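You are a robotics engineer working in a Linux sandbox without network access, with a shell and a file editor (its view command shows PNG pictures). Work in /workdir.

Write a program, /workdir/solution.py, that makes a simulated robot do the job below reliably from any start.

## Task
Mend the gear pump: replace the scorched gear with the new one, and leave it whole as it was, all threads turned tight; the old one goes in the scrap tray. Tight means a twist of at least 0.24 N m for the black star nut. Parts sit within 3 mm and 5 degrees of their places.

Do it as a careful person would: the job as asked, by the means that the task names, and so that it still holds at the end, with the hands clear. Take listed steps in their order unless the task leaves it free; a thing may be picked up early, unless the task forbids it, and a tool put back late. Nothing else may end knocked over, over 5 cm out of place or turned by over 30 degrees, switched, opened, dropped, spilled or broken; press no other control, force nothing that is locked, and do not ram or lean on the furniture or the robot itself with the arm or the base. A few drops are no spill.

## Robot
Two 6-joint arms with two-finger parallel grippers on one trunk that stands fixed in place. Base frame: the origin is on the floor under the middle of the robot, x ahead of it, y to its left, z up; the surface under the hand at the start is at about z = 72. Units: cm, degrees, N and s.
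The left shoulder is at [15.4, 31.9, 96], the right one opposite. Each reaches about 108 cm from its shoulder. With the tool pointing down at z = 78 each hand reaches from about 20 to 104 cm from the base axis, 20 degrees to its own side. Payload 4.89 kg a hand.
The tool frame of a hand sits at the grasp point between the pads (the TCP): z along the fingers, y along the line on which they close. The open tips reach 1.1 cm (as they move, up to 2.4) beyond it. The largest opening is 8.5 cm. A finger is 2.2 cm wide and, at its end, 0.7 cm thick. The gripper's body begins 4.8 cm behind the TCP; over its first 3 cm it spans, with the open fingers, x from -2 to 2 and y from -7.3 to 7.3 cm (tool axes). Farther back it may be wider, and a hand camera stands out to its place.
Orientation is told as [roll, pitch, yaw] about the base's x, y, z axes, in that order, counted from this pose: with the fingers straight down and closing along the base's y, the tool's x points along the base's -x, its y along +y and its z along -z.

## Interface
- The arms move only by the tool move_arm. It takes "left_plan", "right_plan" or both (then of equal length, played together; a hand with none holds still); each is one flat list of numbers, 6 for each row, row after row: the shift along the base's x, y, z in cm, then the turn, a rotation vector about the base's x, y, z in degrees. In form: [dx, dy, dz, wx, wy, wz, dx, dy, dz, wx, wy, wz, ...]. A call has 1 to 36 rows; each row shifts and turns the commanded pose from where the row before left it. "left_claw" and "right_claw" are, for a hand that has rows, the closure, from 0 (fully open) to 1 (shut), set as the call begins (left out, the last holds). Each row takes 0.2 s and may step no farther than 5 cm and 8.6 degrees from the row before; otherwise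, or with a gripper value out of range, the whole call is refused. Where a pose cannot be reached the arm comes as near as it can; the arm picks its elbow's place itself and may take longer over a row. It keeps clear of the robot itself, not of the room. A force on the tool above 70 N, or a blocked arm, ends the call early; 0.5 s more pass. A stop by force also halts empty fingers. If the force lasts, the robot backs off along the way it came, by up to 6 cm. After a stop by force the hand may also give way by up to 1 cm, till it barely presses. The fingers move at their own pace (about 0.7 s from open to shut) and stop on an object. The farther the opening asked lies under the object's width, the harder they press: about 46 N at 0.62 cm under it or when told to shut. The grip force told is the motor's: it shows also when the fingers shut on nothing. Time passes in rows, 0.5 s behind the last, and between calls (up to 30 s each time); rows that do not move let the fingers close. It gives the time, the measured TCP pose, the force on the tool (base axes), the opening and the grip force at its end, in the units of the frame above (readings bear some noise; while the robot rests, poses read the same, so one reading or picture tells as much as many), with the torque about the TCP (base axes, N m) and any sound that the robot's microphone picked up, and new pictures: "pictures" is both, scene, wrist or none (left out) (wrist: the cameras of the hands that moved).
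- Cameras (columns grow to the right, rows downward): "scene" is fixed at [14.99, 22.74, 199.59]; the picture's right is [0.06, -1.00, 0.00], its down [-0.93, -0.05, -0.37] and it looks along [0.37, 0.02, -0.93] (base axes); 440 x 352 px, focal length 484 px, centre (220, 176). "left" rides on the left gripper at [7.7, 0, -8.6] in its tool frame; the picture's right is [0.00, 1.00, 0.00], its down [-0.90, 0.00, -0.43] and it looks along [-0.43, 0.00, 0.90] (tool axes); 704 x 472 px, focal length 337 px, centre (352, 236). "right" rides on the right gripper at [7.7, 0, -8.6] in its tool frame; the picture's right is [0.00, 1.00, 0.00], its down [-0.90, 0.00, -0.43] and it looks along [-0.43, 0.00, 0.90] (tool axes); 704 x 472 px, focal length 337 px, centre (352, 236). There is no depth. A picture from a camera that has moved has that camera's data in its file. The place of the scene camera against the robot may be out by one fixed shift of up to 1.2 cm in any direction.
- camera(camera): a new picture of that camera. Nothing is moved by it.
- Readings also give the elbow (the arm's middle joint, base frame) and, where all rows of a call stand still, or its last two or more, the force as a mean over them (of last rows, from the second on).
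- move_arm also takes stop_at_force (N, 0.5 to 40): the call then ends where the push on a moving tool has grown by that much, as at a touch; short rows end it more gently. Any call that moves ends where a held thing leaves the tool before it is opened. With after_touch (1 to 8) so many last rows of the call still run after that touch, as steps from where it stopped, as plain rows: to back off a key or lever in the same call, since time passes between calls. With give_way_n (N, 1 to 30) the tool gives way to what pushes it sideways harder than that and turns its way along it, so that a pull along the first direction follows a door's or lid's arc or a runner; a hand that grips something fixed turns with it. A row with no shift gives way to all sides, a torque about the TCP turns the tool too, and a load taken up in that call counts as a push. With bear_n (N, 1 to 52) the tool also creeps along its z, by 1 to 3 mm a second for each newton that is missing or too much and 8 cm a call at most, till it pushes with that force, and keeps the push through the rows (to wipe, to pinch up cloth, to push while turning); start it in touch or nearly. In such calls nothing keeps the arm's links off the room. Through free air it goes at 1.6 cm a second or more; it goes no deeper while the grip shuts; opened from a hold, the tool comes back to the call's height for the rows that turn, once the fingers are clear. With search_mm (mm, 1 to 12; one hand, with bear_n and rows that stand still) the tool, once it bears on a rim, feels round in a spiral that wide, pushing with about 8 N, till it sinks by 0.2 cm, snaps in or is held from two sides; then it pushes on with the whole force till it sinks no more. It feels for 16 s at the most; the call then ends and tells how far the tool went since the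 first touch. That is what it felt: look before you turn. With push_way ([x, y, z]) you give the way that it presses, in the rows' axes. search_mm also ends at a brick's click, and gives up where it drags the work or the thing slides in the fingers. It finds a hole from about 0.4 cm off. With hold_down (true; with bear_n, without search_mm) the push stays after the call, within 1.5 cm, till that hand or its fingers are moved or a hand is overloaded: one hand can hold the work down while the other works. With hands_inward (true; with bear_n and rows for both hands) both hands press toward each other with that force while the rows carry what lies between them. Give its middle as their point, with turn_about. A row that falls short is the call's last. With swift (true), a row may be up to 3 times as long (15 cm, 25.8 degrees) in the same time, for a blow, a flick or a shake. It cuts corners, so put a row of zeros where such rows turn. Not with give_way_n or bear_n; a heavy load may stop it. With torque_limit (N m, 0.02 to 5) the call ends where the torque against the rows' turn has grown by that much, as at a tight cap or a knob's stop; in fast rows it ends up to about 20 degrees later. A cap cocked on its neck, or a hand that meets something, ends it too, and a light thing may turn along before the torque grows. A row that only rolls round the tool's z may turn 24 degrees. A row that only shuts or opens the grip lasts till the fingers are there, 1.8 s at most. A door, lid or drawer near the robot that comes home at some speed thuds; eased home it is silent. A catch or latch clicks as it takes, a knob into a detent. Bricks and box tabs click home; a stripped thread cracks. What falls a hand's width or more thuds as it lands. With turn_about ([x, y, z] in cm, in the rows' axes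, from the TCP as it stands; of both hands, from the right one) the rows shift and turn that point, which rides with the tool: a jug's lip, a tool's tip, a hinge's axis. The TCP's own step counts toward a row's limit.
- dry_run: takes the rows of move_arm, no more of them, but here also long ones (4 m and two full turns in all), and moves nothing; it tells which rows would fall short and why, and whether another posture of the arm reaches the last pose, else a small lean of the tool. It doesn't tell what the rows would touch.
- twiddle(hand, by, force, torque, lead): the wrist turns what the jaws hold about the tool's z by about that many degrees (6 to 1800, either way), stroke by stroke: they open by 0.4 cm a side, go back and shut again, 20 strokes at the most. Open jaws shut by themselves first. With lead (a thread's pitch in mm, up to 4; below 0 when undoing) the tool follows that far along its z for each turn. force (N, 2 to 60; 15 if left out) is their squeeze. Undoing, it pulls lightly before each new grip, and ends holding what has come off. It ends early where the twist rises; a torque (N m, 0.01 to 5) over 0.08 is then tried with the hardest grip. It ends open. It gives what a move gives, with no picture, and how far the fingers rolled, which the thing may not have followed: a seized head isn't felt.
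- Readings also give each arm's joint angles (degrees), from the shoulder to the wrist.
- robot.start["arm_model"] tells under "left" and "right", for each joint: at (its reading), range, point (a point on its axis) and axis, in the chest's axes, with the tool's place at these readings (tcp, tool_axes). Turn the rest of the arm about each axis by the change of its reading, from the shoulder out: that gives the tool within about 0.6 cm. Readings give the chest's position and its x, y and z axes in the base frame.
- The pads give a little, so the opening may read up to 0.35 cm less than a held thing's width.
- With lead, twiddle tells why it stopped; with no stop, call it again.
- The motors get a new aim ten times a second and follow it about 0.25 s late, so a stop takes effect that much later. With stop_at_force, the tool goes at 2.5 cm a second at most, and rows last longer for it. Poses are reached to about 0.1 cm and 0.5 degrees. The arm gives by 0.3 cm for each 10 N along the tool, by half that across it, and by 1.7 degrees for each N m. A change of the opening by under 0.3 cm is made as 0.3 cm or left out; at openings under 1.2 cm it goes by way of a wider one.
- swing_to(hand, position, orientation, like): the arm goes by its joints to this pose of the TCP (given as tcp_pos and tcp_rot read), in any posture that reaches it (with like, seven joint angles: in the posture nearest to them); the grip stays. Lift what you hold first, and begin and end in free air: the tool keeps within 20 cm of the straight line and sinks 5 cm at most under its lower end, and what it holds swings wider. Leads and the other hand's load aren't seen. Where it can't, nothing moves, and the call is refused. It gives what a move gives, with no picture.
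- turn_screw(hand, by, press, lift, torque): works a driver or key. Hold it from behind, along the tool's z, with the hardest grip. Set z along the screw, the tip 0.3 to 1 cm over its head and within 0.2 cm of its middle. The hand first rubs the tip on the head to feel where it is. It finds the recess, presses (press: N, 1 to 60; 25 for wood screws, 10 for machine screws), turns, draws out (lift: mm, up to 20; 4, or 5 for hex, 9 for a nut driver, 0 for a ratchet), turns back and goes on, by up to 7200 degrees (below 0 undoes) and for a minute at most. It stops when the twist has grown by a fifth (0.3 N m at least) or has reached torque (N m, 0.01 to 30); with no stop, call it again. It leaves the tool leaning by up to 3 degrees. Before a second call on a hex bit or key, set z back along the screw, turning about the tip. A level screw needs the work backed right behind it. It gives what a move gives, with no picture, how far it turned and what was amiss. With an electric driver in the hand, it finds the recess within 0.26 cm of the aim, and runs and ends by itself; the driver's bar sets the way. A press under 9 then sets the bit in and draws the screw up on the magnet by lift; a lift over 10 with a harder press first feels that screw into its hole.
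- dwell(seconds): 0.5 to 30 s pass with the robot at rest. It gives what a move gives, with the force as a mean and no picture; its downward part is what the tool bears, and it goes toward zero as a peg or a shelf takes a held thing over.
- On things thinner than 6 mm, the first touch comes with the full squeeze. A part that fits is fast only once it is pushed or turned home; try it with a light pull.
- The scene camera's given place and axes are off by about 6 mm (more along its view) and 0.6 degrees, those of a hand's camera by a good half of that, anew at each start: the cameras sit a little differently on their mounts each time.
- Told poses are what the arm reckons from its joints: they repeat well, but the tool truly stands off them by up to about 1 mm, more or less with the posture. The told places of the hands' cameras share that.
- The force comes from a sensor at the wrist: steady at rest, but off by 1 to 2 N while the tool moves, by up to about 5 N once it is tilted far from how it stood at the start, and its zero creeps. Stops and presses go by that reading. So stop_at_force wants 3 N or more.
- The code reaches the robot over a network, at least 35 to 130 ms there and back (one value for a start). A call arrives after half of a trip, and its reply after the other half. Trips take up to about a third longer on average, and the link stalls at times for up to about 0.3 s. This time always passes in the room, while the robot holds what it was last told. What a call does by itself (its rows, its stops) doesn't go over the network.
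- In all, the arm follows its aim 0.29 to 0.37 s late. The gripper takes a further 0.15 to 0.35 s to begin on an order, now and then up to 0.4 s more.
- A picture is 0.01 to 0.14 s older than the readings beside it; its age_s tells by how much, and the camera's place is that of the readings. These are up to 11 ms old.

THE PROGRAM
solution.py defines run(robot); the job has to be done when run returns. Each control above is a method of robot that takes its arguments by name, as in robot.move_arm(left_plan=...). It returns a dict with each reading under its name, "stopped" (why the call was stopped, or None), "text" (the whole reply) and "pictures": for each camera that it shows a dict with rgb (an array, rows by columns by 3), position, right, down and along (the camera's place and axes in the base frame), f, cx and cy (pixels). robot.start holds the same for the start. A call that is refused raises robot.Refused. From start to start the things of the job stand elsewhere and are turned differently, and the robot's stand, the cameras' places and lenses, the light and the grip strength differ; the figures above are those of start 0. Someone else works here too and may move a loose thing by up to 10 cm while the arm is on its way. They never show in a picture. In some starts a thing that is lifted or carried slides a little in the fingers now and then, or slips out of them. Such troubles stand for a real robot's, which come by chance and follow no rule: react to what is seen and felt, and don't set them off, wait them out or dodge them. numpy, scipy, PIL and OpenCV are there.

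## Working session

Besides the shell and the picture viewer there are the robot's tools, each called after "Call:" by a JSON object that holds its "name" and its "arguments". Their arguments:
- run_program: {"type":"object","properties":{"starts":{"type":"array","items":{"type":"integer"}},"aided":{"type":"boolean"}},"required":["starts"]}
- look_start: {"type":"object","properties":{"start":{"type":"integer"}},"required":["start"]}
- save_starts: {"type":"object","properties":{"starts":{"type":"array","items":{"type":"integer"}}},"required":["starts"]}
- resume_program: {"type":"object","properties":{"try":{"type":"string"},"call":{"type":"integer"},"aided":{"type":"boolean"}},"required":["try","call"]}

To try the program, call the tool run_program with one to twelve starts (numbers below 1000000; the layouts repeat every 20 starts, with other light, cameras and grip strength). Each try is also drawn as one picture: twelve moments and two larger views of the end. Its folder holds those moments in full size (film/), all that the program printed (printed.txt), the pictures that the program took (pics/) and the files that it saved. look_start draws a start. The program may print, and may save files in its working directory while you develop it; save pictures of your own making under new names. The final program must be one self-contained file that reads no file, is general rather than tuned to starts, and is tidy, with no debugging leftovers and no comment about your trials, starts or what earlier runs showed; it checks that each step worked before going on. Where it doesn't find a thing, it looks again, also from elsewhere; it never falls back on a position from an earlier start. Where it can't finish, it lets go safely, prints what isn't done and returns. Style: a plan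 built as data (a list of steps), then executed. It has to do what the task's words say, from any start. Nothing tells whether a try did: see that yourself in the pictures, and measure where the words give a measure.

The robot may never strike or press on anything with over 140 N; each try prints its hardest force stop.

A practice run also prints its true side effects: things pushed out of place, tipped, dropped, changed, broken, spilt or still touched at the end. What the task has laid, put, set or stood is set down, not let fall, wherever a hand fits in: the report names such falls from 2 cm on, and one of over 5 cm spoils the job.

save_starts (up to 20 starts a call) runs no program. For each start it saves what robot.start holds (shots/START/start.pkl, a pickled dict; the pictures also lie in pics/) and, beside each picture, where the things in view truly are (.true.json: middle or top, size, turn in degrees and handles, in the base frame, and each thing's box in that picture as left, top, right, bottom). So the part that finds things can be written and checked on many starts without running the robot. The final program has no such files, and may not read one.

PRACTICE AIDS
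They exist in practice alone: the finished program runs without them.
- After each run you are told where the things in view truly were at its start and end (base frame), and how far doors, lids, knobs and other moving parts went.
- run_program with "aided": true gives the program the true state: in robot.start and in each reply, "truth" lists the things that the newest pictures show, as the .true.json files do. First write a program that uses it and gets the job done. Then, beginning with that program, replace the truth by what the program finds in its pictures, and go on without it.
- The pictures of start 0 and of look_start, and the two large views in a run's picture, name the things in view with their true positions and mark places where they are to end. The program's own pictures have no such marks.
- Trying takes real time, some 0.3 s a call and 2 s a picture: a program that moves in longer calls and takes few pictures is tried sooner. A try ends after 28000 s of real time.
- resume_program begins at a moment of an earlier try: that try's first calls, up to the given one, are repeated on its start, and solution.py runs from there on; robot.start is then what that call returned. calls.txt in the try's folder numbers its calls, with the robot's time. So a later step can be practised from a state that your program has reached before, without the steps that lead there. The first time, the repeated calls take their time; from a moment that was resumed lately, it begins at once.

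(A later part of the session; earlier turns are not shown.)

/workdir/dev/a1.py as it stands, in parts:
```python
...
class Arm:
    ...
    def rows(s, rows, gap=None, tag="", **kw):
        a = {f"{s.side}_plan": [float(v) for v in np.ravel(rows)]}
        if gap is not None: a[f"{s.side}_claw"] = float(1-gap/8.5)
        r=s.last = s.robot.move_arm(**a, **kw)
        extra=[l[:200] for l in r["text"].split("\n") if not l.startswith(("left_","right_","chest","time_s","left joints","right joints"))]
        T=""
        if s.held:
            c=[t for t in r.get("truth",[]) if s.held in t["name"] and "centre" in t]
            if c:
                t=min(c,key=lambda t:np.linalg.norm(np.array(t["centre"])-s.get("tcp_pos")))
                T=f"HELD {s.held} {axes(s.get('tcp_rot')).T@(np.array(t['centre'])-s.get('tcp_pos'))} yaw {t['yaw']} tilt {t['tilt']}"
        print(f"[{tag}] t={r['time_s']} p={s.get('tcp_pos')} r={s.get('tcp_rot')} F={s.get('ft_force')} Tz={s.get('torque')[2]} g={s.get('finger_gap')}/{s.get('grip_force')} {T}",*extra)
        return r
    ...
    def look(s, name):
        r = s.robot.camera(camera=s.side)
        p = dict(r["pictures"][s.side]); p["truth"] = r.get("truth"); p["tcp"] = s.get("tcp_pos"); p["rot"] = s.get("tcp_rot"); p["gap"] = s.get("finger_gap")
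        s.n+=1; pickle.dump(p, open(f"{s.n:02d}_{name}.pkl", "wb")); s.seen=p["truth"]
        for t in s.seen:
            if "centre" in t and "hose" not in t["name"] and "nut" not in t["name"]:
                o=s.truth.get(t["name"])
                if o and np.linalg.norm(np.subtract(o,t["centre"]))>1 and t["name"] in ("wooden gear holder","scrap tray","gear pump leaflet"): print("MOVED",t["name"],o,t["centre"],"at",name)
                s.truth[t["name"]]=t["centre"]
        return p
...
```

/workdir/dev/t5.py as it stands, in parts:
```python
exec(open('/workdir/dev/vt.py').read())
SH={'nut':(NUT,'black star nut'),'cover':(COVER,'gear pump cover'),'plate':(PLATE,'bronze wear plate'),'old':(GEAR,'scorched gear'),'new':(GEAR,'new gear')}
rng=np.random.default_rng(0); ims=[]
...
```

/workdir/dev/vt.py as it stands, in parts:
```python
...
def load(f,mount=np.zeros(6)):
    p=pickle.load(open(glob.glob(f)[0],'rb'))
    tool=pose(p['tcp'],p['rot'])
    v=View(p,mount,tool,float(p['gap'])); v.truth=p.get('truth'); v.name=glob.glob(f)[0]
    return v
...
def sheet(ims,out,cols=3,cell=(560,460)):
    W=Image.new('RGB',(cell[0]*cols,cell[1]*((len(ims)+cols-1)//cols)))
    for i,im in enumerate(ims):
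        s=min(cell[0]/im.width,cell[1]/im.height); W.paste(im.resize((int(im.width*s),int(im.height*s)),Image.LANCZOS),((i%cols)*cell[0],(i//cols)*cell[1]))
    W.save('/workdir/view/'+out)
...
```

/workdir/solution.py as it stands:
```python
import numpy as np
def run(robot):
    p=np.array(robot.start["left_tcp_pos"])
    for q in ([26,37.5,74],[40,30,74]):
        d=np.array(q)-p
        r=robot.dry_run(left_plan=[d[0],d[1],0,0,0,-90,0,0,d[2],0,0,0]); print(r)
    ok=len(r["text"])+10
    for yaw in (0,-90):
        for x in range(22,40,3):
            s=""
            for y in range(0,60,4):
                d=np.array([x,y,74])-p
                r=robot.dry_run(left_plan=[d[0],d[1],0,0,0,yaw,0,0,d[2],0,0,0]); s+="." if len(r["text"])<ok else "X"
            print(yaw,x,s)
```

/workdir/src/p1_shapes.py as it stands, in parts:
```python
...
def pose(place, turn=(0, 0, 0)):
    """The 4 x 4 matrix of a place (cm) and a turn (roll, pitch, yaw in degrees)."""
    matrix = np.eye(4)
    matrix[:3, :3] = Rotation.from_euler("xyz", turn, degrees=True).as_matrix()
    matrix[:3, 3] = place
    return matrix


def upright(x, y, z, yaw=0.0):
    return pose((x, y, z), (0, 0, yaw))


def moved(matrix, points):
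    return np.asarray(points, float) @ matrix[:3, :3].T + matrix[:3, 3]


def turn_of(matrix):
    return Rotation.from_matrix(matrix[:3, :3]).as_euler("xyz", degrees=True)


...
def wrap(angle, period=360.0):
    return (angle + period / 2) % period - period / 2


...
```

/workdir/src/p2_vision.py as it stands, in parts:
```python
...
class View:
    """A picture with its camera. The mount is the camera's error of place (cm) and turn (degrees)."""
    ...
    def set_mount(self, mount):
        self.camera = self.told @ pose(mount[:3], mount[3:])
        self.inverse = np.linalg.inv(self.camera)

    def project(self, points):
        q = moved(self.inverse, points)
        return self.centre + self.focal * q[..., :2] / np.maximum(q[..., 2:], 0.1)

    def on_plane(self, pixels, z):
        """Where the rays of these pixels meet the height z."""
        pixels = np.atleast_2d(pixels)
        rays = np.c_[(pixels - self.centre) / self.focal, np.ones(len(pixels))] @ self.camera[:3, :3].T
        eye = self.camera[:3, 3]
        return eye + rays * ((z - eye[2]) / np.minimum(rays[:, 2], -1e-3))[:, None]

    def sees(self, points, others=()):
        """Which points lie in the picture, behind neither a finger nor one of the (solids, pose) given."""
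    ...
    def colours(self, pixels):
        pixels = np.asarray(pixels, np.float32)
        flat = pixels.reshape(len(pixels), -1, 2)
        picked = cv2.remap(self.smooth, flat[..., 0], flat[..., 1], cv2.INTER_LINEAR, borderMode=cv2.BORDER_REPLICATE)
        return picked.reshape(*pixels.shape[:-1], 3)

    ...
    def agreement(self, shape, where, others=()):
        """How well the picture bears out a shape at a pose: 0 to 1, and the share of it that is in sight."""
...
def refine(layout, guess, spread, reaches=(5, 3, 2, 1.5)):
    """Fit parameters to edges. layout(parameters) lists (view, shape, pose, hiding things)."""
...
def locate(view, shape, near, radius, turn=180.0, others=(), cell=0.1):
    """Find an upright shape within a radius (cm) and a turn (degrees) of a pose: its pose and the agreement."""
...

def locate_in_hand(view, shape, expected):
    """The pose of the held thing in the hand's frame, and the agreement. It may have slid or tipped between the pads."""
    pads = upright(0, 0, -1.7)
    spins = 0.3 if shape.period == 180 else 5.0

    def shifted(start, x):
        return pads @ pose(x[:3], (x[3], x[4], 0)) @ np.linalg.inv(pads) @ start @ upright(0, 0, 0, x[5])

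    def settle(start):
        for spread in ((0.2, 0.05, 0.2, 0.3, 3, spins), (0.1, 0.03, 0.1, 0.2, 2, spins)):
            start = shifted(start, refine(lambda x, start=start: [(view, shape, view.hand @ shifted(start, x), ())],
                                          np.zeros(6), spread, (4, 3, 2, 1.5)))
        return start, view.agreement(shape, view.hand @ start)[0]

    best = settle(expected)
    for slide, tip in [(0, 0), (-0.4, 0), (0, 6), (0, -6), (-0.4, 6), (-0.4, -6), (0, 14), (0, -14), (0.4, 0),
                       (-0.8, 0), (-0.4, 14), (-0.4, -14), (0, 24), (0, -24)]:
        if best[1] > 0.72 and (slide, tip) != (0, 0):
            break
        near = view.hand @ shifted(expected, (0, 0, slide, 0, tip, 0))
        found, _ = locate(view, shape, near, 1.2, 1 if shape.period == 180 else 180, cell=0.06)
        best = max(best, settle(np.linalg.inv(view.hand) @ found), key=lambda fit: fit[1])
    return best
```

```bash
cd /workdir
cat > src/p0_head.py <<'E'
"""Mend the gear pump: open it, swap the scorched gear for the new one, and close it tight again.

The left arm does the work, guided by its hand camera. Every thing is found by fitting its edges to the
pictures. Units are cm, degrees, N and N m. PLAN, at the end of the file, lists the steps.
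"""
from dataclasses import dataclass

E
cat > src/p3_arm.py <<'E'
# ---------------------------------------------------------------- moving


class Trouble(Exception):
    """A step did not work out; it may be tried again."""


class Arm:
    """One arm. It keeps track of the commanded pose, from which the robot counts its rows."""

    WIDEST = 8.5
    ROLL_RANGE = 160.0

    def __init__(self, robot, side):
        self.robot, self.side, self.reply = robot, side, robot.start
        self.place = self.turn = None
        self.adopt()

    def read(self, key):
        return np.array(self.reply[f"{self.side}_{key}"], float)

    @property
    def hand(self):
        """The measured pose of the TCP, with z pointing up while the fingers point down."""
        return pose(self.read("tcp_pos"), self.read("tcp_rot"))

    @property
    def gap(self):
        return float(self.read("finger_gap"))

    @property
    def yaw_range(self):
        """The yaws between which the wrist can roll while the fingers point down."""
        shoulder = self.read("joint angles")[0]
        return -self.ROLL_RANGE - shoulder, self.ROLL_RANGE - shoulder

    def adopt(self):
        """Count from the measured pose from now on."""
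        self.place, self.turn = self.read("tcp_pos"), self.read("tcp_rot")
        joints = self.read("joint angles")
        wound = joints[6] - joints[0]
        self.turn[2] = wound + wrap(self.turn[2] - wound)

    def play(self, rows, gap=None, **options):
        """Play rows; returns why they were stopped, or None."""
        if gap is not None:
            options[f"{self.side}_claw"] = float(1 - gap / self.WIDEST)
        for first in range(0, len(rows), 36):
            options[f"{self.side}_plan"] = [float(value) for value in np.ravel(rows[first:first + 36])]
            self.reply = self.robot.move_arm(**options)
            if self.reply["stopped"]:
                self.adopt()
                break
        return self.reply["stopped"]

    def rows_to(self, place, turn, step, angle):
        """Straight rows to a pose. The last one is short, which makes the arm land exactly."""
        shift, swing = place - self.place, turn - self.turn
        count = int(max(1, np.ceil(np.linalg.norm(shift) / step), np.ceil(np.linalg.norm(swing) / angle)))
        shares = list(np.linspace(0, 1, count + 1))
        long = max(np.linalg.norm(shift) / 0.3, np.linalg.norm(swing) / 1.5) / count
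        if long > 1.6:
            shares.insert(-1, 1 - 1 / (count * long))
        turns = Rotation.from_euler("xyz", [self.turn + share * swing for share in shares], degrees=True)
        return np.c_[np.outer(np.diff(shares), shift), (turns[1:] * turns[:-1].inv()).as_rotvec(degrees=True)]

    def move(self, place=None, turn=None, step=4.0, angle=7.5, **options):
        """Move to a pose; returns why the move was stopped, or None."""
        place = self.place if place is None else np.array(place, float)
        turn = self.turn if turn is None else np.array(turn, float)
        rows = self.rows_to(place, turn, step, angle)
        self.place, self.turn = place, turn
        return self.play(rows, **options)

    def go(self, place=None, turn=None, **options):
        """Move through free air, and check the arrival."""
        stopped = self.move(place, turn, **options)
        if stopped:
            raise Trouble(f"a move was stopped ({stopped})")
        if np.linalg.norm(self.read("tcp_pos") - self.place) > 1.5:
            self.adopt()
            raise Trouble("a pose is out of reach")

    def rise(self, height, **options):
        self.go(self.place + (0, 0, height), **options)

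    def land(self, place, turn):
        """Come to a pose from a little above it, and correct what is left of the error."""
        for _ in range(3):
            self.go(np.add(place, (0, 0, 0.3)), turn, step=2.0)
            self.go(place, turn)
            self.adopt()
            if np.abs(self.place - place).max() < 0.035 and np.abs(self.turn - turn).max() < 0.25:
                break

    def lower(self, z, force, step=0.2):
        """Go down to a height; returns whether something was touched on the way."""
        return bool(self.move((*self.place[:2], z), step=step, stop_at_force=force))

    def roll(self, yaw, lead=0.0, angle=20.0, **options):
        """Roll the upright hand to a yaw while following a thread; returns why it was stopped, or None."""
        by = yaw - self.turn[2]
        count = int(max(1, np.ceil(abs(by) / angle)))
        self.place, self.turn = self.place + (0, 0, lead * by / 360), self.turn + (0, 0, by)
        return self.play([(0, 0, lead * by / 360 / count, 0, 0, by / count)] * count, **options)

    def set_gap(self, gap):
        self.play([np.zeros(6)], gap)

    def reaches(self, place, yaw):
        shift = np.subtract(place, self.place)
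        rows = [shift[0], shift[1], 0, 0, 0, wrap(yaw - self.turn[2]), 0, 0, shift[2], 0, 0, 0]
        return "short" not in self.robot.dry_run(**{f"{self.side}_plan": [float(value) for value in rows]})["text"]


E
cat > dev/t6.py <<'E'
exec(open('/workdir/dev/vt.py').read())
import json
def blobs(view, hue, z, area):
    hsv=cv2.cvtColor(np.clip(view.smooth*(view.gain),0,255)/255,cv2.COLOR_RGB2HSV)
    mask=(np.abs(wrap(hsv[...,0]-hue[0]))<hue[1])&(hsv[...,1]>hue[2])&(hsv[...,2]>.12)
    return mask
ims=[]
for s in (0,1,2,5,6,7,10,11,13,14,15,17):
    d=pickle.load(open(f'shots/{s}/start.pkl','rb')); v=View(d['pictures']['right'],np.zeros(6))
    med=np.median(v.rgb.reshape(-1,3)/v.rgb.reshape(-1,3).mean(1,keepdims=True).clip(1),axis=0); v.gain=(1/med).astype(np.float32)
    o=v.rgb*.6
    o[blobs(v,(215,20,.3),0,0)]=(0,0,255); o[blobs(v,(0,12,.45),0,0)]=(255,0,0); o[blobs(v,(30,13,.25),0,0)]=(255,200,0)
    ims.append(Image.fromarray(o.astype(np.uint8)))
sheet(ims,'m1.png',4,(420,285))
E
python dev/t6.py
```

```text
(no output)
```

View /workdir/view/m1.png

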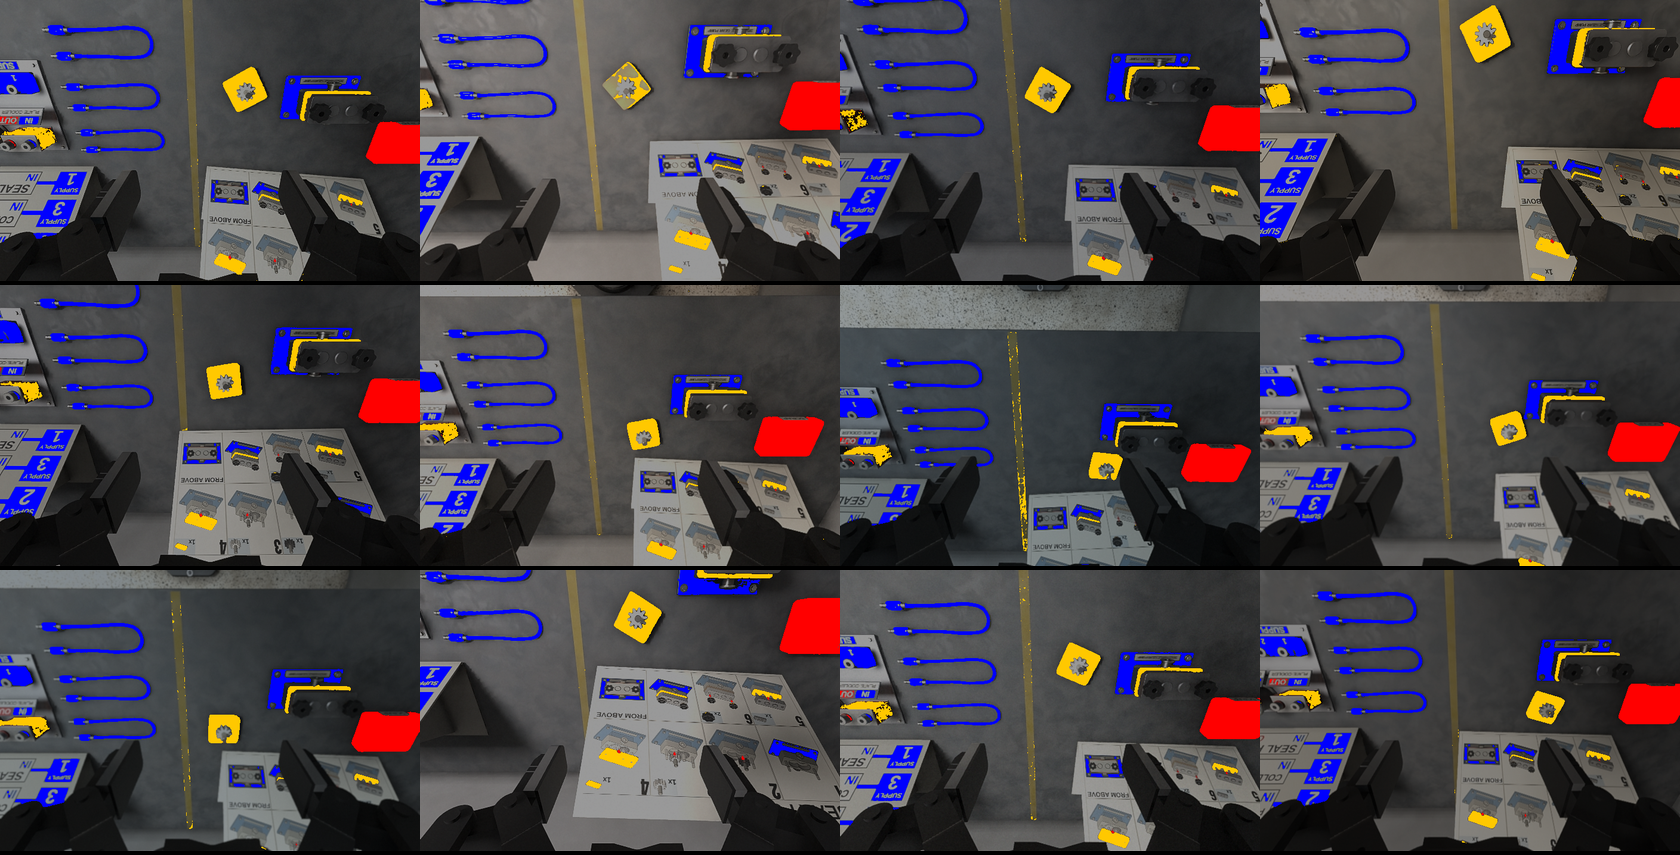

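```bash
cd /workdir && cat >> src/p2_vision.py <<'E'

def balanced(view):
    """The picture without its colour cast; most of it shows grey things."""
    pixels = view.smooth[::4, ::4].reshape(-1, 3) + 1
    return view.smooth / np.median(pixels / pixels.mean(axis=1, keepdims=True), axis=0)


def patches(view, colour, z):
    """The middles of the largest patches of a colour (hue, its leeway, least saturation), at the height z."""
    hue, saturation, value = cv2.split(cv2.cvtColor(balanced(view).astype(np.float32) / 255, cv2.COLOR_RGB2HSV))
    mask = (np.abs(wrap(hue - colour[0])) < colour[1]) & (saturation > colour[2]) & (value > 0.1)
    mask = cv2.morphologyEx(mask.astype(np.uint8), cv2.MORPH_OPEN, np.ones((4, 4), np.uint8))
    _, _, stats, middles = cv2.connectedComponentsWithStats(mask)
    largest = 1 + np.argsort(-stats[1:, cv2.CC_STAT_AREA])[:8]
    return view.on_plane(middles[largest[stats[largest, cv2.CC_STAT_AREA] > 120]], z)


def redness(view, gear):
    """How brown the face of an upright gear is, from about 0 for bare steel."""
    around = np.radians(np.arange(0, 360, 36))
    points = moved(gear, [(r * np.cos(a), r * np.sin(a), 2.4) for a in around for r in (1.0, 1.25, 1.5)])
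    points = points[view.sees(points, [(GEAR.solids, gear)])]
    if len(points) == 0:
        return 0.0
    columns, rows = np.rint(view.project(points)).astype(int).T
    red, _, blue = balanced(view)[rows, columns].T
    return float(np.median((red - blue) / (red + blue + 10)))


class Bench:
    """A map of where the bench top is bare."""

    CELL, HALF = 0.25, 160

    def __init__(self, middle, views):
        self.corner = middle[:2] - self.CELL * self.HALF
        gx, gy = np.meshgrid(*[np.arange(2 * self.HALF + 1) * self.CELL] * 2, indexing="ij")
        plane = np.dstack([gx + self.corner[0], gy + self.corner[1], np.full_like(gx, middle[2])])
        close = np.linalg.norm(plane - middle, axis=2) < 22
        bare = np.zeros(gx.shape, bool)
        for view in views:
            seen = view.sees(plane.reshape(-1, 3)).reshape(gx.shape)
            if (seen & close).sum() < 1000:
                continue
            flat = cv2.GaussianBlur(view.colours(view.project(plane)), (0, 0), 1.0) + 15
            bright = flat.mean(axis=2)
            tint = flat / bright[..., None]
            steep = np.hypot(*np.gradient(bright)) / bright
            level = bright / np.median(bright[seen & close])
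            odd = np.linalg.norm(tint - np.median(tint[seen & close], axis=0), axis=2)
            plain = (seen & (steep < 0.035) & (odd < 0.08) & (level > 0.5) & (level < 1.7)).astype(np.uint8)
            count, labels = cv2.connectedComponents(cv2.morphologyEx(plain, cv2.MORPH_OPEN, np.ones((9, 9), np.uint8)))
            if count > 1:
                bare |= labels == 1 + np.argmax(np.bincount(labels[close], minlength=count)[1:])
        self.bare = cv2.morphologyEx(bare.astype(np.uint8), cv2.MORPH_CLOSE, np.ones((4, 4), np.uint8)) > 0

    def is_bare(self, points):
        cells = np.rint((points[:, :2] - self.corner) / self.CELL).astype(int)
        return bool((cells >= 0).all() and (cells < len(self.bare)).all() and self.bare[tuple(cells.T)].all())


def patch(x_from, x_to, half_y):
    """Points that fill a rectangle."""
    return np.array([(x, y, 0) for x in np.linspace(x_from, x_to, 24) for y in np.linspace(-half_y, half_y, 24)])


E
cat > src/p4_job.py <<'E'
# ---------------------------------------------------------------- the job

BENCH_Z = 72.0  # about; the pictures of the pump give the exact height
GOOD = 0.6  # agreement from which a thing counts as seen
BLUE, RED, WOOD = (215, 22, 0.28), (0, 14, 0.4), (30, 16, 0.16)
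CLEAR_Z = 12.3  # height above the bench at which a load passes over everything on the pump
PITCH = 0.125  # of the studs' thread
SEATED_TWIST, TIGHT_TWIST = 0.25, 0.5
REST = (40, -42, 112)  # of the right hand
LOOKOUTS = [(38, 22, 112), (38, 2, 112), (38, 42, 112), (52, 22, 112), (30, 12, 108)]
CALIBRATION_VIEWS = [((0, 0, 20), (0, 0, 0)), ((0, 3, 16), (0, 25, 0)), ((0, -2, 16), (0, -15, 0)),
                     ((0, 0, 16), (0, 0, 90)), ((0, 0, 16), (0, 0, -90))]
PROBES = [(0, 0), (0, 0), *[(r * np.cos(a), r * np.sin(a)) for r, count in ((0.11, 6), (0.22, 10))
                            for a in np.linspace(0, 2 * np.pi, count, endpoint=False)]]


@dataclass
class Part:
    """A thing that is handled."""
    name: str
    shape: Shape
    size: tuple  # half its length, half its width, its height
    width: float  # between the pads
    opening: float  # of the jaws around it
    grasp: float  # height of the TCP above its foot
    seat: np.ndarray = None  # its pose on the pump
    entry: float = 0.0  # height above the seat at which it first meets the pump
    place: np.ndarray = None  # its pose when last seen

    @property
    def flat(self):
        return self.shape.period == 180


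class Job:
    def __init__(self, robot):
        self.robot = robot
        self.arm = Arm(robot, "left")
        self.mount = np.zeros(6)
        self.bench_z = BENCH_Z
        self.pump = self.tray = self.holder = self.bench = None
        self.held = self.grip = None  # the part in the hand and its pose there
        self.parts = {part.name: part for part in (
            Part("first nut", NUT, (1.7, 1.7, 2.1), 3.25, 4.6, 3.1, upright(-STUD_X, 0, NUT_Z), 1.3),
            Part("second nut", NUT, (1.7, 1.7, 2.1), 3.25, 4.6, 3.1, upright(STUD_X, 0, NUT_Z), 1.3),
            Part("cover", COVER, (5.8, 2.6, 2.6), 5.2, 7.4, 2.6, upright(0, 0, COVER_Z), STUD_Z - COVER_Z),
            Part("wear plate", PLATE, (6.0, 2.9, 0.8), 5.8, 7.4, 2.15, upright(0, 0, PLATE_Z), STUD_Z - PLATE_Z),
            Part("scorched gear", GEAR, (1.9, 1.9, 5.0), 1.2, 3.5, 5.2),
            Part("new gear", GEAR, (1.9, 1.9, 5.0), 1.2, 3.5, 5.2, entry=PLATE_Z - GEAR_Z))}

    # ---- looking

    def look(self):
        picture = self.robot.camera(camera="left")["pictures"]["left"]
        return View(picture, self.mount, self.arm.hand, self.arm.gap)

    def spot_by_colour(self, view, shape, colour, z, radius):
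        """The best match of a shape standing on the bench, among the patches of its colour at a height."""
        fits = [locate(view, shape, upright(x, y, self.bench_z), radius, cell=0.2)
                for x, y, _ in patches(view, colour, self.bench_z + z) if np.hypot(x, y) < 110]
        return max(fits, key=lambda fit: fit[1], default=(None, 0.0))

    def clear_right_arm(self):
        right = Arm(self.robot, "right")
        right.go((*right.place[:2], max(right.place[2], REST[2] - 6)))
        right.go(REST, (0, 0, 0))

    def find_pump(self):
        for place in LOOKOUTS:
            self.arm.go(place, (0, 10, 0), gap=Arm.WIDEST)
            self.pump, score = self.spot_by_colour(self.look(), WHOLE_PUMP, BLUE, 0.8, 7)
            if score > 0.5:
                return
        raise Trouble("the pump is not to be seen")

    def measure_pump(self):
        """See the pump from several sides, and fit its pose together with the camera's mount."""
        views = []
        for shift, turn in CALIBRATION_VIEWS:
            self.arm.go(moved(self.pump, shift), turn)
            views.append(self.look())
            if len(views) == 1:
                self.pump, _ = locate(views[0], WHOLE_PUMP, self.pump, 2.5, 10)

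        def layout(x):
            for view in views:
                view.set_mount(x[:6])
            return [(view, WHOLE_PUMP, upright(*x[6:]), ()) for view in views]

        x = refine(layout, [0] * 6 + [*self.pump[:3, 3], turn_of(self.pump)[2]],
                   [0.3] * 3 + [0.35] * 3 + [1, 1, 1, 3], (16, 12, 8, 6, 4, 3, 2, 1.5, 1.5))
        if min(view.agreement(shape, where)[0] for view, shape, where, _ in layout(x)) < GOOD:
            raise Trouble("the views of the pump do not agree")
        self.mount, self.pump, self.bench_z = x[:6], upright(*x[6:]), x[8]
        for part in self.parts.values():
            if part.seat is not None:
                part.place = self.pump @ part.seat

    def survey(self):
        """Map the bare bench around the pump, and find the tray and the holder."""
        views, tray, holder = [], (None, GOOD - 0.1), (None, GOOD)
        for shift, pitch in [((-4, 14, 34), 15), ((-4, -14, 34), 15), ((2, 0, 36), 25)]:
            self.travel(self.pump[:3, 3] + shift, (0, pitch, 0), gap=Arm.WIDEST)
            views.append(self.look())
            tray = max(tray, self.spot_by_colour(views[-1], TRAY, RED, 2.0, 4), key=lambda fit: fit[1])
            holder = max(holder, self.spot_by_colour(views[-1], HOLDER, WOOD, 1.8, 3), key=lambda fit: fit[1])
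        self.bench = Bench(self.pump[:3, 3], views)
        if tray[0] is None or holder[0] is None:
            raise Trouble("the tray or the gear's holder is not to be seen")
        self.tray, self.holder = tray[0], holder[0]
        if self.parts["new gear"].place is None:
            self.parts["new gear"].place = self.holder @ upright(0, 0, 1.0)

    def inspect_gears(self):
        """Tell which gear in the open pump is the scorched one."""
        for turn in [(0, 0, 0), (0, 15, 0), (0, 0, -90)]:
            self.travel(moved(self.pump, (0, 0, 16)), turn)
            view = self.look()
            seats = [upright(side * SHAFT_X, 0, GEAR_Z) for side in SIDES]
            fits = [locate(view, GEAR, self.pump @ seat, 0.3) for seat in seats]
            brown = [redness(view, where) for where, _ in fits]
            if min(score for _, score in fits) > GOOD and abs(brown[0] - brown[1]) > 0.06:
                scorched = int(np.argmax(brown))
                self.parts["scorched gear"].place = fits[scorched][0]
                self.parts["new gear"].seat = seats[scorched]
                return
        raise Trouble("the scorched gear cannot be told from the other")

    def inspect_pocket(self):
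        """See that the pocket is empty, and how the new gear has to be turned to mesh with the other."""
        gear = self.parts["new gear"]
        x = gear.seat[0, 3]
        for turn in [(0, 0, -90), (0, 0, 0), (0, 15, 0)]:
            self.travel(moved(self.pump, (0, 0, 16)), turn)
            view = self.look()
            other, score = locate(view, GEAR, self.pump @ upright(-x, 0, GEAR_Z), 0.3)
            if score > GOOD and view.agreement(OPEN_PUMP, self.pump)[0] > GOOD:
                gear.seat = upright(x, 0, GEAR_Z, GEAR.period / 2 - turn_of(np.linalg.inv(self.pump) @ other)[2])
                return
        raise Trouble("the drive gear is not to be seen")

    def find(self, part):
        """Hover over a part with open jaws and see where exactly it is."""
        for _ in range(3):
            place, turn = self.grasp_pose(part)
            self.travel(place + (0, 0, 6), turn, gap=part.opening)
            found, score = locate(self.look(), part.shape, part.place, 2.0, 15 if part.flat else 180)
            if score > GOOD:
                part.place = found
                return
            self.hunt(part)
        raise Trouble(f"the {part.name} is not to be seen")

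    def hunt(self, part):
        raise Trouble(f"the {part.name} is not to be seen")

    # ---- handling

    def travel(self, place, turn, gap=None):
        """Go to a pose by way of a height at which hand and load clear everything."""
        clear = self.bench_z + CLEAR_Z + (-self.grip[2, 3] if self.held else 2.7)
        if np.linalg.norm(self.arm.place[:2] - place[:2]) > 0.5 or abs(turn[2] - self.arm.turn[2]) > 5:
            if self.arm.place[2] < clear:
                self.arm.go((*self.arm.place[:2], clear), step=2.0)
            self.arm.go((*place[:2], max(clear, place[2])), turn, step=3.0, gap=gap)
        self.arm.go(place, turn, step=2.5, gap=gap)

    def usual_yaw(self, part):
        return 0.0 if part.shape is NUT else wrap(turn_of(self.pump)[2] + 90, 180) - 90

    def grasp_pose(self, part):
        yaw = self.usual_yaw(part)
        if part.flat:
            yaw += wrap(turn_of(part.place)[2] - yaw, 180)
        return moved(part.place, (0, 0, part.grasp)), np.array([0, 0, yaw])

    def hand_pose(self, goal, yaw):
        """Place and turn of the hand that put the held part at a goal, with the yaw nearest to the one given."""
        period = self.held.shape.period
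        hand = goal @ np.linalg.inv(self.grip)
        spin = wrap(yaw - turn_of(hand)[2])
        if self.held.shape is not NUT:
            spin = period * round(spin / period)
        hand = goal @ upright(0, 0, 0, spin) @ np.linalg.inv(self.grip)
        turn = turn_of(hand)
        turn[2] = yaw + wrap(turn[2] - yaw)
        return hand[:3, 3], turn

    def pick(self, part):
        self.find(part)
        place, turn = self.grasp_pose(part)
        self.arm.land(place + (0, 0, 3), turn)
        if self.arm.lower(place[2], 6, step=0.3):
            raise Trouble(f"the fingers met something on their way to the {part.name}")
        found, score = locate(self.look(), part.shape, part.place, 0.6, 4 if part.flat else 8)
        if score < GOOD or np.linalg.norm(found[:2, 3] - place[:2]) > 0.3:
            raise Trouble(f"the {part.name} is not between the fingers")
        x, _, z = moved(np.linalg.inv(self.arm.hand), found[:3, 3])
        self.held, self.grip = part, upright(x, 0, z, 0 if part.flat else turn_of(found)[2] - turn[2])
        self.arm.set_gap(0)
        self.check_held()

    def check_held(self):
        if abs(self.arm.gap - self.held.width) > 0.4:
            raise Trouble(f"the {self.held.name} is not in the hand")

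    def check_grip(self):
        """See how the part sits in the hand now."""
        self.check_held()
        grip, score = locate_in_hand(self.look(), self.held.shape, self.grip)
        if score < GOOD - 0.1:
            raise Trouble(f"the {self.held.name} is not to be seen in the hand")
        self.grip = grip

    def lift(self):
        """Draw the held part straight off what it sits on."""
        off = self.bench_z + STUD_Z + 0.3 - (self.arm.hand @ self.grip)[2, 3]
        if off > 0 and self.arm.move(self.arm.place + (0, 0, min(off, 4.6)), step=0.5, stop_at_force=20):
            raise Trouble(f"the {self.held.name} does not come away")
        self.check_held()

    def release(self):
        part = self.held
        part.place = self.arm.hand @ self.grip
        self.held = None
        self.arm.set_gap(part.opening)
        self.arm.rise(6, step=1.5)

    def free_spot(self, part):
        """The nearest pose on the bare bench that the arm reaches and that leaves room for the hand."""
        yaw = self.usual_yaw(part)
        needed = patch(-part.size[0] - 1.5, part.size[0] + 1.5, part.opening / 2 + 2.5)
        room = np.vstack([needed, patch(-10, 3, 7.5)])
        others = [other for other in self.parts.values() if other is not part and other.place is not None]
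        shifts = [(x, y) for x in range(-30, 31, 2) for y in range(-30, 31, 2)]
        for x, y in sorted(shifts, key=lambda shift: np.hypot(*shift)):
            spot = upright(self.pump[0, 3] + x, self.pump[1, 3] + y, self.bench_z, yaw)
            if not self.bench.is_bare(moved(spot, room)):
                continue
            if any((np.abs(moved(np.linalg.inv(other.place) @ spot, needed)[:, :2]) < np.add(other.size[:2], 1.5))
                   .all(axis=1).any() for other in others):
                continue
            if all(self.arm.reaches(moved(spot, (dx, 0, part.grasp - 1)), yaw) for dx in (0, -2)):
                return spot
        raise Trouble(f"there is no room to put the {part.name} down")

    def set_down(self, goal):
        """Carry the held part to a pose, lower it till it touches, and let go."""
        part = self.held
        place, turn = self.hand_pose(goal, self.usual_yaw(part))
        self.travel(place + (0, 0, 4), turn)
        self.check_grip()
        place, turn = self.hand_pose(goal, turn[2])
        self.arm.go(place + (0, 0, 4), turn)
        touched = self.arm.lower(place[2] + 0.8, 5, step=0.5) or self.arm.lower(place[2] - 0.8, 4, step=0.15)
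        self.check_held()
        if not touched or self.arm.place[2] > place[2] + 0.7:
            raise Trouble(f"the {part.name} did not come to rest where it should")
        self.release()
        found, score = locate(self.look(), part.shape, goal, 1.5, 10 if part.flat else 180)
        if score < GOOD:
            raise Trouble(f"the {part.name} is not where it was put")
        part.place = found

    def insert(self, yaw, rest=0.0):
        """Lower the held part onto the pump till it is at most rest above its seat, trying round if it catches."""
        part = self.held
        seat = self.pump @ part.seat
        place, turn = self.hand_pose(seat, yaw)
        self.travel(place + (0, 0, part.entry + 1.0), turn)
        for x, y in PROBES:
            self.check_grip()
            place, turn = self.hand_pose(upright(x, y, 0) @ seat, turn[2])
            self.arm.land(place + (0, 0, part.entry + 0.5), turn)
            self.arm.lower(place[2] + rest - 0.45, 5)
            self.check_held()
            if self.arm.read("tcp_pos")[2] - place[2] < rest + 0.2:
                return
            self.arm.go((*self.arm.place[:2], place[2] + part.entry + 0.5), step=0.5)
        raise Trouble(f"the {part.name} does not go in")

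    # ---- the nuts

    def regrip(self, nut, rise, yaw):
        """Take the nut on its stud afresh, with the wrist wound to a yaw."""
        self.arm.set_gap(nut.opening)
        self.arm.roll(yaw, angle=22.0)
        self.arm.land(moved(self.pump @ nut.seat, (0, 0, nut.grasp + rise)), (0, 0, yaw))
        self.arm.set_gap(0)
        self.check_held()

    def nut_rise(self, nut):
        """Open the jaws and see how far the nut stands above its seat."""
        self.arm.set_gap(nut.opening)
        view, seat = self.look(), self.pump @ nut.seat
        found, score = locate(view, NUT, seat @ upright(0, 0, 0.4), 1.0)
        if score < GOOD - 0.1:
            raise Trouble(f"the {nut.name} is not on its stud")
        eye = view.camera[:3, 3]
        ray = moved(found, (0, 0, 2.1)) - eye
        return eye[2] + ray[2] * ((seat[:2, 3] - eye[:2]) @ ray[:2]) / (ray[:2] @ ray[:2]) - 2.1 - seat[2, 3]

    def caught(self):
        """Whether the thread holds the nut in the hand against a light pull."""
        before = self.arm.read("ft_force")[2]
        self.arm.move(self.arm.place + (0, 0, 0.3), step=0.15)
        if min(before, 0) - self.arm.read("ft_force")[2] < 3 and self.arm.read("ft_force")[2] > -4:
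            return False
        self.arm.move(self.arm.place - (0, 0, 0.3), step=0.15)
        return True

    def unscrew(self, nut):
        low, high = self.arm.yaw_range
        rise = nut.place[2, 3] - (self.pump @ nut.seat)[2, 3]
        for stroke in range(14):
            self.regrip(nut, rise, low)
            if self.arm.roll(high, PITCH, angle=22.0):
                raise Trouble(f"the {nut.name} does not turn")
            rise += PITCH * (high - low) / 360
            if rise > 0.6 and not self.caught():
                self.arm.rise(1.2, step=0.4)
                self.grip[:3, :3], self.grip[:2, 3] = np.eye(3), 0
                self.arm.roll(0)
                return
            if stroke % 2:
                rise = self.nut_rise(nut)
        raise Trouble(f"the {nut.name} does not come off")

    def screw_down(self, nut):
        low, high = self.arm.yaw_range
        rise = 1.0
        for _ in range(14):
            if rise > 0.6:
                self.arm.move(self.arm.place - (0, 0, 0.1))
            stopped = self.arm.roll(low, PITCH, angle=20.0 if rise > 0.25 else 10.0, torque_limit=SEATED_TWIST)
            rise = self.nut_rise(nut)
            if stopped and rise < 0.15:
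                return
            self.regrip(nut, max(rise, 0), high)
        raise Trouble(f"the {nut.name} does not go down")

    # ---- the steps

    def take_off(self, name):
        """Take a part off the pump and put it aside."""
        part = self.parts[name]
        spot = self.free_spot(part)
        self.pick(part)
        if part.shape is NUT:
            self.unscrew(part)
        self.lift()
        self.set_down(spot)

    def scrap(self, name):
        self.pick(self.parts[name])
        self.lift()
        self.set_down(self.tray @ upright(0, 0, 0.4))

    def put_on(self, name):
        """Fetch a part and fit it to the pump."""
        part = self.parts[name]
        self.pick(part)
        self.lift()
        if part.shape is NUT:
            self.travel(moved(self.pump @ part.seat, (0, 0, part.grasp + 3.1)), (0, 0, 0))
            self.arm.roll(self.arm.yaw_range[1])
            self.insert(self.arm.turn[2], rest=0.8)
            self.screw_down(part)
        else:
            self.insert(self.usual_yaw(part))
        self.release()
        part.place = self.pump @ part.seat
        found, score = locate(self.look(), part.shape, part.place, 0.6, 6 if part.flat else 180)
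        if score < GOOD or np.linalg.norm(found[:2, 3] - part.place[:2, 3]) > 0.25:
            raise Trouble(f"the {name} does not sit in its place")

    def tighten(self, name):
        nut = self.parts[name]
        self.pick(nut)
        confirmed = 0
        for _ in range(6):
            self.regrip(nut, 0, 70)
            if self.arm.roll(-38, angle=3.0, torque_limit=TIGHT_TWIST):
                confirmed += 1
            if confirmed == 2:
                self.release()
                return
        raise Trouble(f"the {name} does not get tight")

    def withdraw(self):
        self.travel(self.pump[:3, 3] + (-3, 0, 24), (0, 0, 0), gap=Arm.WIDEST)
        if self.look().agreement(WHOLE_PUMP, self.pump)[0] < GOOD - 0.1:
            raise Trouble("the pump does not look whole")


PLAN = [
    ("move the right arm out of the way", Job.clear_right_arm),
    ("find the pump", Job.find_pump),
    ("measure the pump", Job.measure_pump),
    ("survey the bench", Job.survey),
    ("take off the first nut", Job.take_off, "first nut"),
    ("take off the second nut", Job.take_off, "second nut"),
    ("take off the cover", Job.take_off, "cover"),
    ("take off the wear plate", Job.take_off, "wear plate"),
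    ("inspect the gears", Job.inspect_gears),
    ("put the scorched gear in the scrap tray", Job.scrap, "scorched gear"),
    ("inspect the empty pocket", Job.inspect_pocket),
    ("fit the new gear", Job.put_on, "new gear"),
    ("fit the wear plate", Job.put_on, "wear plate"),
    ("fit the cover", Job.put_on, "cover"),
    ("screw on the second nut", Job.put_on, "second nut"),
    ("screw on the first nut", Job.put_on, "first nut"),
    ("tighten the second nut", Job.tighten, "second nut"),
    ("tighten the first nut", Job.tighten, "first nut"),
    ("withdraw and check the pump", Job.withdraw),
]


def run(robot):
    job = Job(robot)
    for number, (words, action, *arguments) in enumerate(PLAN):
        try:
            action(job, *arguments)
        except Trouble as trouble:
            print(f"Could not {words}: {trouble}.")
            print("Not done: " + "; ".join(step[0] for step in PLAN[number:]) + ".")
            return
    print("The pump is mended.")
E
cat > dev/tail.py <<'E'


# ======== DEV TAIL (not part of the final program) ========
import pickle as _pk, functools as _ft, time as _tm
np.set_printoptions(suppress=True, precision=2, linewidth=250)
_log=open("log.txt","w",buffering=1); _S=dict(n=0,calls=0,depth=0,truth=[],job=None,prev={})
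def _L(*a): print(" "*_S["depth"],*a,file=_log)
def _f(v):
    if isinstance(v,Part): return v.name
    if isinstance(v,Shape): return [k for k,x in globals().items() if x is v][0]
    if isinstance(v,np.ndarray) and v.shape==(4,4): return f"<{v[:3,3]} {turn_of(v).round(1)}>"
    if isinstance(v,(tuple,list)): return "("+", ".join(_f(x) for x in v)+")"
    if isinstance(v,(float,np.floating)): return f"{v:.2f}"
    if isinstance(v,(Job,View)): return ""
    return str(v)[:90]
def _trace(fn,enter):
    @_ft.wraps(fn)
    def w(*a,**k):
        head=fn.__name__+"("+" ".join(_f(x) for x in a if not callable(x) or isinstance(x,Shape))+")"
        if enter: _L(">",head)
        _S["depth"]+=1; t=_tm.process_time()
        try: r=fn(*a,**k)
        except Exception as e: _S["depth"]-=1; _L("!!",fn.__name__,repr(e)[:200]); raise
        _S["depth"]-=1
        if r is not None or not enter: _L("=",head if not enter else fn.__name__,"->",_f(r),f"[{_tm.process_time()-t:.1f}s]" if _tm.process_time()-t>2 else "")
        return r
    return w
for _n,_v in list(vars(Job).items()):
    if callable(_v) and _n not in("__init__","look","usual_yaw","grasp_pose","hand_pose","check_held","travel") and not _n.startswith(("is_","obst","clearance")): setattr(Job,_n,_trace(_v,True))
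PLAN=[(s[0],getattr(Job,s[1].__name__),*s[2:]) for s in PLAN]
for _n in [n for n in ("locate","locate_in_hand","redness","locate_lying") if n in globals()]: globals()[_n]=_trace(globals()[_n],False)
_NAMES={"first nut":"black star nut","second nut":"black star nut","cover":"gear pump cover","wear plate":"bronze wear plate"}
def _held(r):
    j=_S["job"]
    if not(j and j.held and r.get("truth") and "left_tcp_pos" in r): return ""
    H=pose(r["left_tcp_pos"],r["left_tcp_rot"]); c=[t for t in r["truth"] if t["name"]==_NAMES.get(j.held.name,j.held.name) and "centre" in t]
    if not c: return "HELD unseen"
    t=min(c,key=lambda t:np.linalg.norm(t["centre"]-H[:3,3]))
    return f"HELD {moved(np.linalg.inv(H),t['centre'])} yaw {t['yaw']} tilt {t['tilt']}"
class _Robot:
    def __init__(s,r): s.r=r; s.start=r.start; s.Refused=r.Refused
    def __getattr__(s,name):
        def call(**k):
            r=getattr(s.r,name)(**k); _S["calls"]+=1
            if name=="camera":
                _S["n"]+=1; j=_S["job"]; p=dict(r["pictures"][k["camera"]]); p.update(truth=r.get("truth"),tcp=j.arm.read("tcp_pos"),rot=j.arm.read("tcp_rot"),gap=j.arm.gap,mount=j.mount,pump=j.pump,grip=j.grip,held=j.held and j.held.name)
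                _pk.dump(p,open(f"v{_S['n']:03d}.pkl","wb")); _L(f"PIC v{_S['n']:03d} #{_S['calls']}")
                for t in r.get("truth") or []:
                    if "centre" in t and t["name"] in("wooden gear holder","scrap tray","gear pump leaflet"):
                        o=_S["prev"].get(t["name"]); _S["prev"][t["name"]]=t["centre"]
                        if o and np.linalg.norm(np.subtract(o,t["centre"]))>.3: _L("MOVED",t["name"],o,t["centre"])
            elif name!="dry_run":
                side="right" if "right_plan" in k else "left"
                extra=[l[:160] for l in r["text"].split("\n") if not l.startswith(("left_","right_","chest","time_s","left joints","right joints"))]
                o=" ".join(f"{a[:6]}={_f(v)}" for a,v in k.items() if not a.endswith("plan"))
                _L(f"#{_S['calls']} t{r['time_s']:.0f} {name if name!='move_arm' else ''}{o} p{np.array(r[side+'_tcp_pos'])} r{np.array(r[side+'_tcp_rot'])} F{np.array(r[side+'_ft_force'])} Tz{r[side+'_torque'][2]} g{r[side+'_finger_gap']}/{r[side+'_grip_force']}",_held(r),*extra)
            return r
        return call
_init=Job.__init__
def _init2(s,r): _S["job"]=s; _init(s,r)
Job.__init__=_init2
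_run=run
def run(robot):
    try: _run(_Robot(robot))
    finally:
        j=_S["job"]; _L("END mount",j.mount,"pump",_f(j.pump)); _pk.dump((j.bench.bare,j.bench.corner) if j.bench else None,open("bench.pk","wb"))
E
cat > dev/build.py <<'E'
import sys,glob
s="".join(open(f).read() for f in sorted(glob.glob('/workdir/src/p*.py'),key=lambda f:f.replace('_','!')))
if 'final' not in sys.argv: s+=open('/workdir/dev/tail.py').read()
for f in sys.argv[1:]:
    if f.endswith('.py'): s+=open(f).read()
open('/workdir/solution.py','w').write(s); compile(s,'solution.py','exec'); print(len(s.split('\n')),'lines')
E
python - <<'E'
s=open('/workdir/src/p2_vision.py').read()
a=s.index('    def settle(start):'); b=s.index('def balanced')
s=s[:a]+'''    def settle(start, *spreads):
        for spread in spreads:
            start = shifted(start, refine(lambda x, start=start: [(view, shape, view.hand @ shifted(start, x), ())],
                                          np.zeros(6), spread, (4, 3, 2, 1.5)))
        return start, view.agreement(shape, view.hand @ start)[0]

    if shape is NUT:
        expected = np.linalg.inv(view.hand) @ locate(view, shape, view.hand @ expected, 0.15, cell=0.06)[0]
    best = settle(expected, (0.1, 0.03, 0.1, 0.2, 2, spins) if shape.period == 180 else (0.1, 0.03, 0.005, 0.03, 0.1, spins))
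    if best[1] > 0.62 and np.linalg.norm(best[0][:3, 3] - expected[:3, 3]) < 0.12:
        return best
    for slide, tip in [(0, 0), (-0.4, 0), (0, 6), (0, -6), (-0.4, 6), (-0.4, -6), (0, 14), (0, -14), (0.4, 0),
                       (-0.8, 0), (-0.4, 14), (-0.4, -14), (0, 24), (0, -24)]:
        near = view.hand @ shifted(expected, (0, 0, slide, 0, tip, 0))
        found, _ = locate(view, shape, near, 1.2, 1 if shape.period == 180 else 180, cell=0.06)
        best = max(best, settle(np.linalg.inv(view.hand) @ found, (0.2, 0.05, 0.2, 0.3, 3, spins),
                                (0.1, 0.03, 0.1, 0.2, 2, spins)), key=lambda fit: fit[1])
        if best[1] > 0.75:
            break
    return best


'''+s[b:]
open('/workdir/src/p2_vision.py','w').write(s)
E
python dev/build.py && python -c "import solution" && head -12 solution.py
```

```text
1018 lines
"""Mend the gear pump: open it, swap the scorched gear for the new one, and close it tight again.

The left arm does the work, guided by its hand camera. Every thing is found by fitting its edges to the
pictures. Units are cm, degrees, N and N m. PLAN, at the end of the file, lists the steps.
"""
from dataclasses import dataclass

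import cv2
import numpy as np
from scipy.spatial.transform import Rotation

# ---------------------------------------------------------------- poses
```

Call:
{"name": "run_program", "arguments": {"starts": [27], "aided": true}}

```text
start 27: the program ran to its end; ended at 374 s after 248 calls; force stops 0; side effects: none; picture: runs/015_start27/film.png
truly, at the start (base frame, cm): new gear middle [54.6, 10.9, 75.5], turned -78.0 degrees; bronze wear plate middle [44.5, 25.0, 78.6], turned -90.0 degrees; gear pump cover middle [44.5, 25.0, 80.3], turned -90.0 degrees; black star nut middle [44.5, 29.7, 82.3], turned -90.0 degrees; black star nut middle [44.5, 20.3, 82.3], turned -90.0 degrees; scrap top [55.0, 47.0, 72.4], turned -90.0 degrees; scrap tray middle [55.0, 47.0, 73.5], turned -90.0 degrees; wooden gear holder middle [54.6, 10.9, 72.9], turned -78.0 degrees; gear pump leaflet middle [72.9, 29.3, 85.3], turned -93.0 degrees; thin blue hose middle [44.2, -17.7, 72.4]; thin blue hose middle [54.9, -17.7, 72.4]
truly, at the end (base frame, cm): steel drive gear middle [44.5, 26.6, 78.3], turned -90.0 degrees; new gear middle [54.6, 10.9, 75.5], turned -78.0 degrees; bronze wear plate middle [44.5, 25.0, 78.6], turned -90.0 degrees; gear pump cover middle [36.5, 43.0, 73.3], turned -90.0 degrees; black star nut middle [44.7, 9.0, 73.0], turned -176.0 degrees; black star nut middle [36.5, 9.0, 73.0], turned -159.0 degrees; scorched gear middle [44.5, 23.4, 78.3], turned -72.0 degrees; scrap tray middle [55.0, 47.0, 73.5], turned -90.0 degrees; wooden gear holder middle [54.6, 10.9, 72.9], turned -78.0 degrees; gear pump leaflet middle [72.9, 29.3, 85.3], turned -93.0 degrees; blue hose coupler middle [41.9, -28.2, 72.8], turned -127.0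 degrees; blue hose coupler middle [35.8, -28.2, 72.8], turned -146.0 degrees; blue hose coupler middle [46.5, -28.2, 72.8], turned -146.0 degrees; blue hose coupler middle [31.2, -28.2, 72.8], turned -127.0 degrees; blue hose coupler middle [52.6, -28.2, 72.8], turned -127.0 degrees
Could not take off the wear plate: there is no room to put the wear plate down.
Not done: take off the wear plate; inspect the gears; put the scorched gear in the scrap tray; inspect the empty pocket; fit the new gear; fit the wear plate; fit the cover; screw on the second nut; screw on the first nut; tighten the second nut; tighten the first nut; withdraw and check the pump.
```

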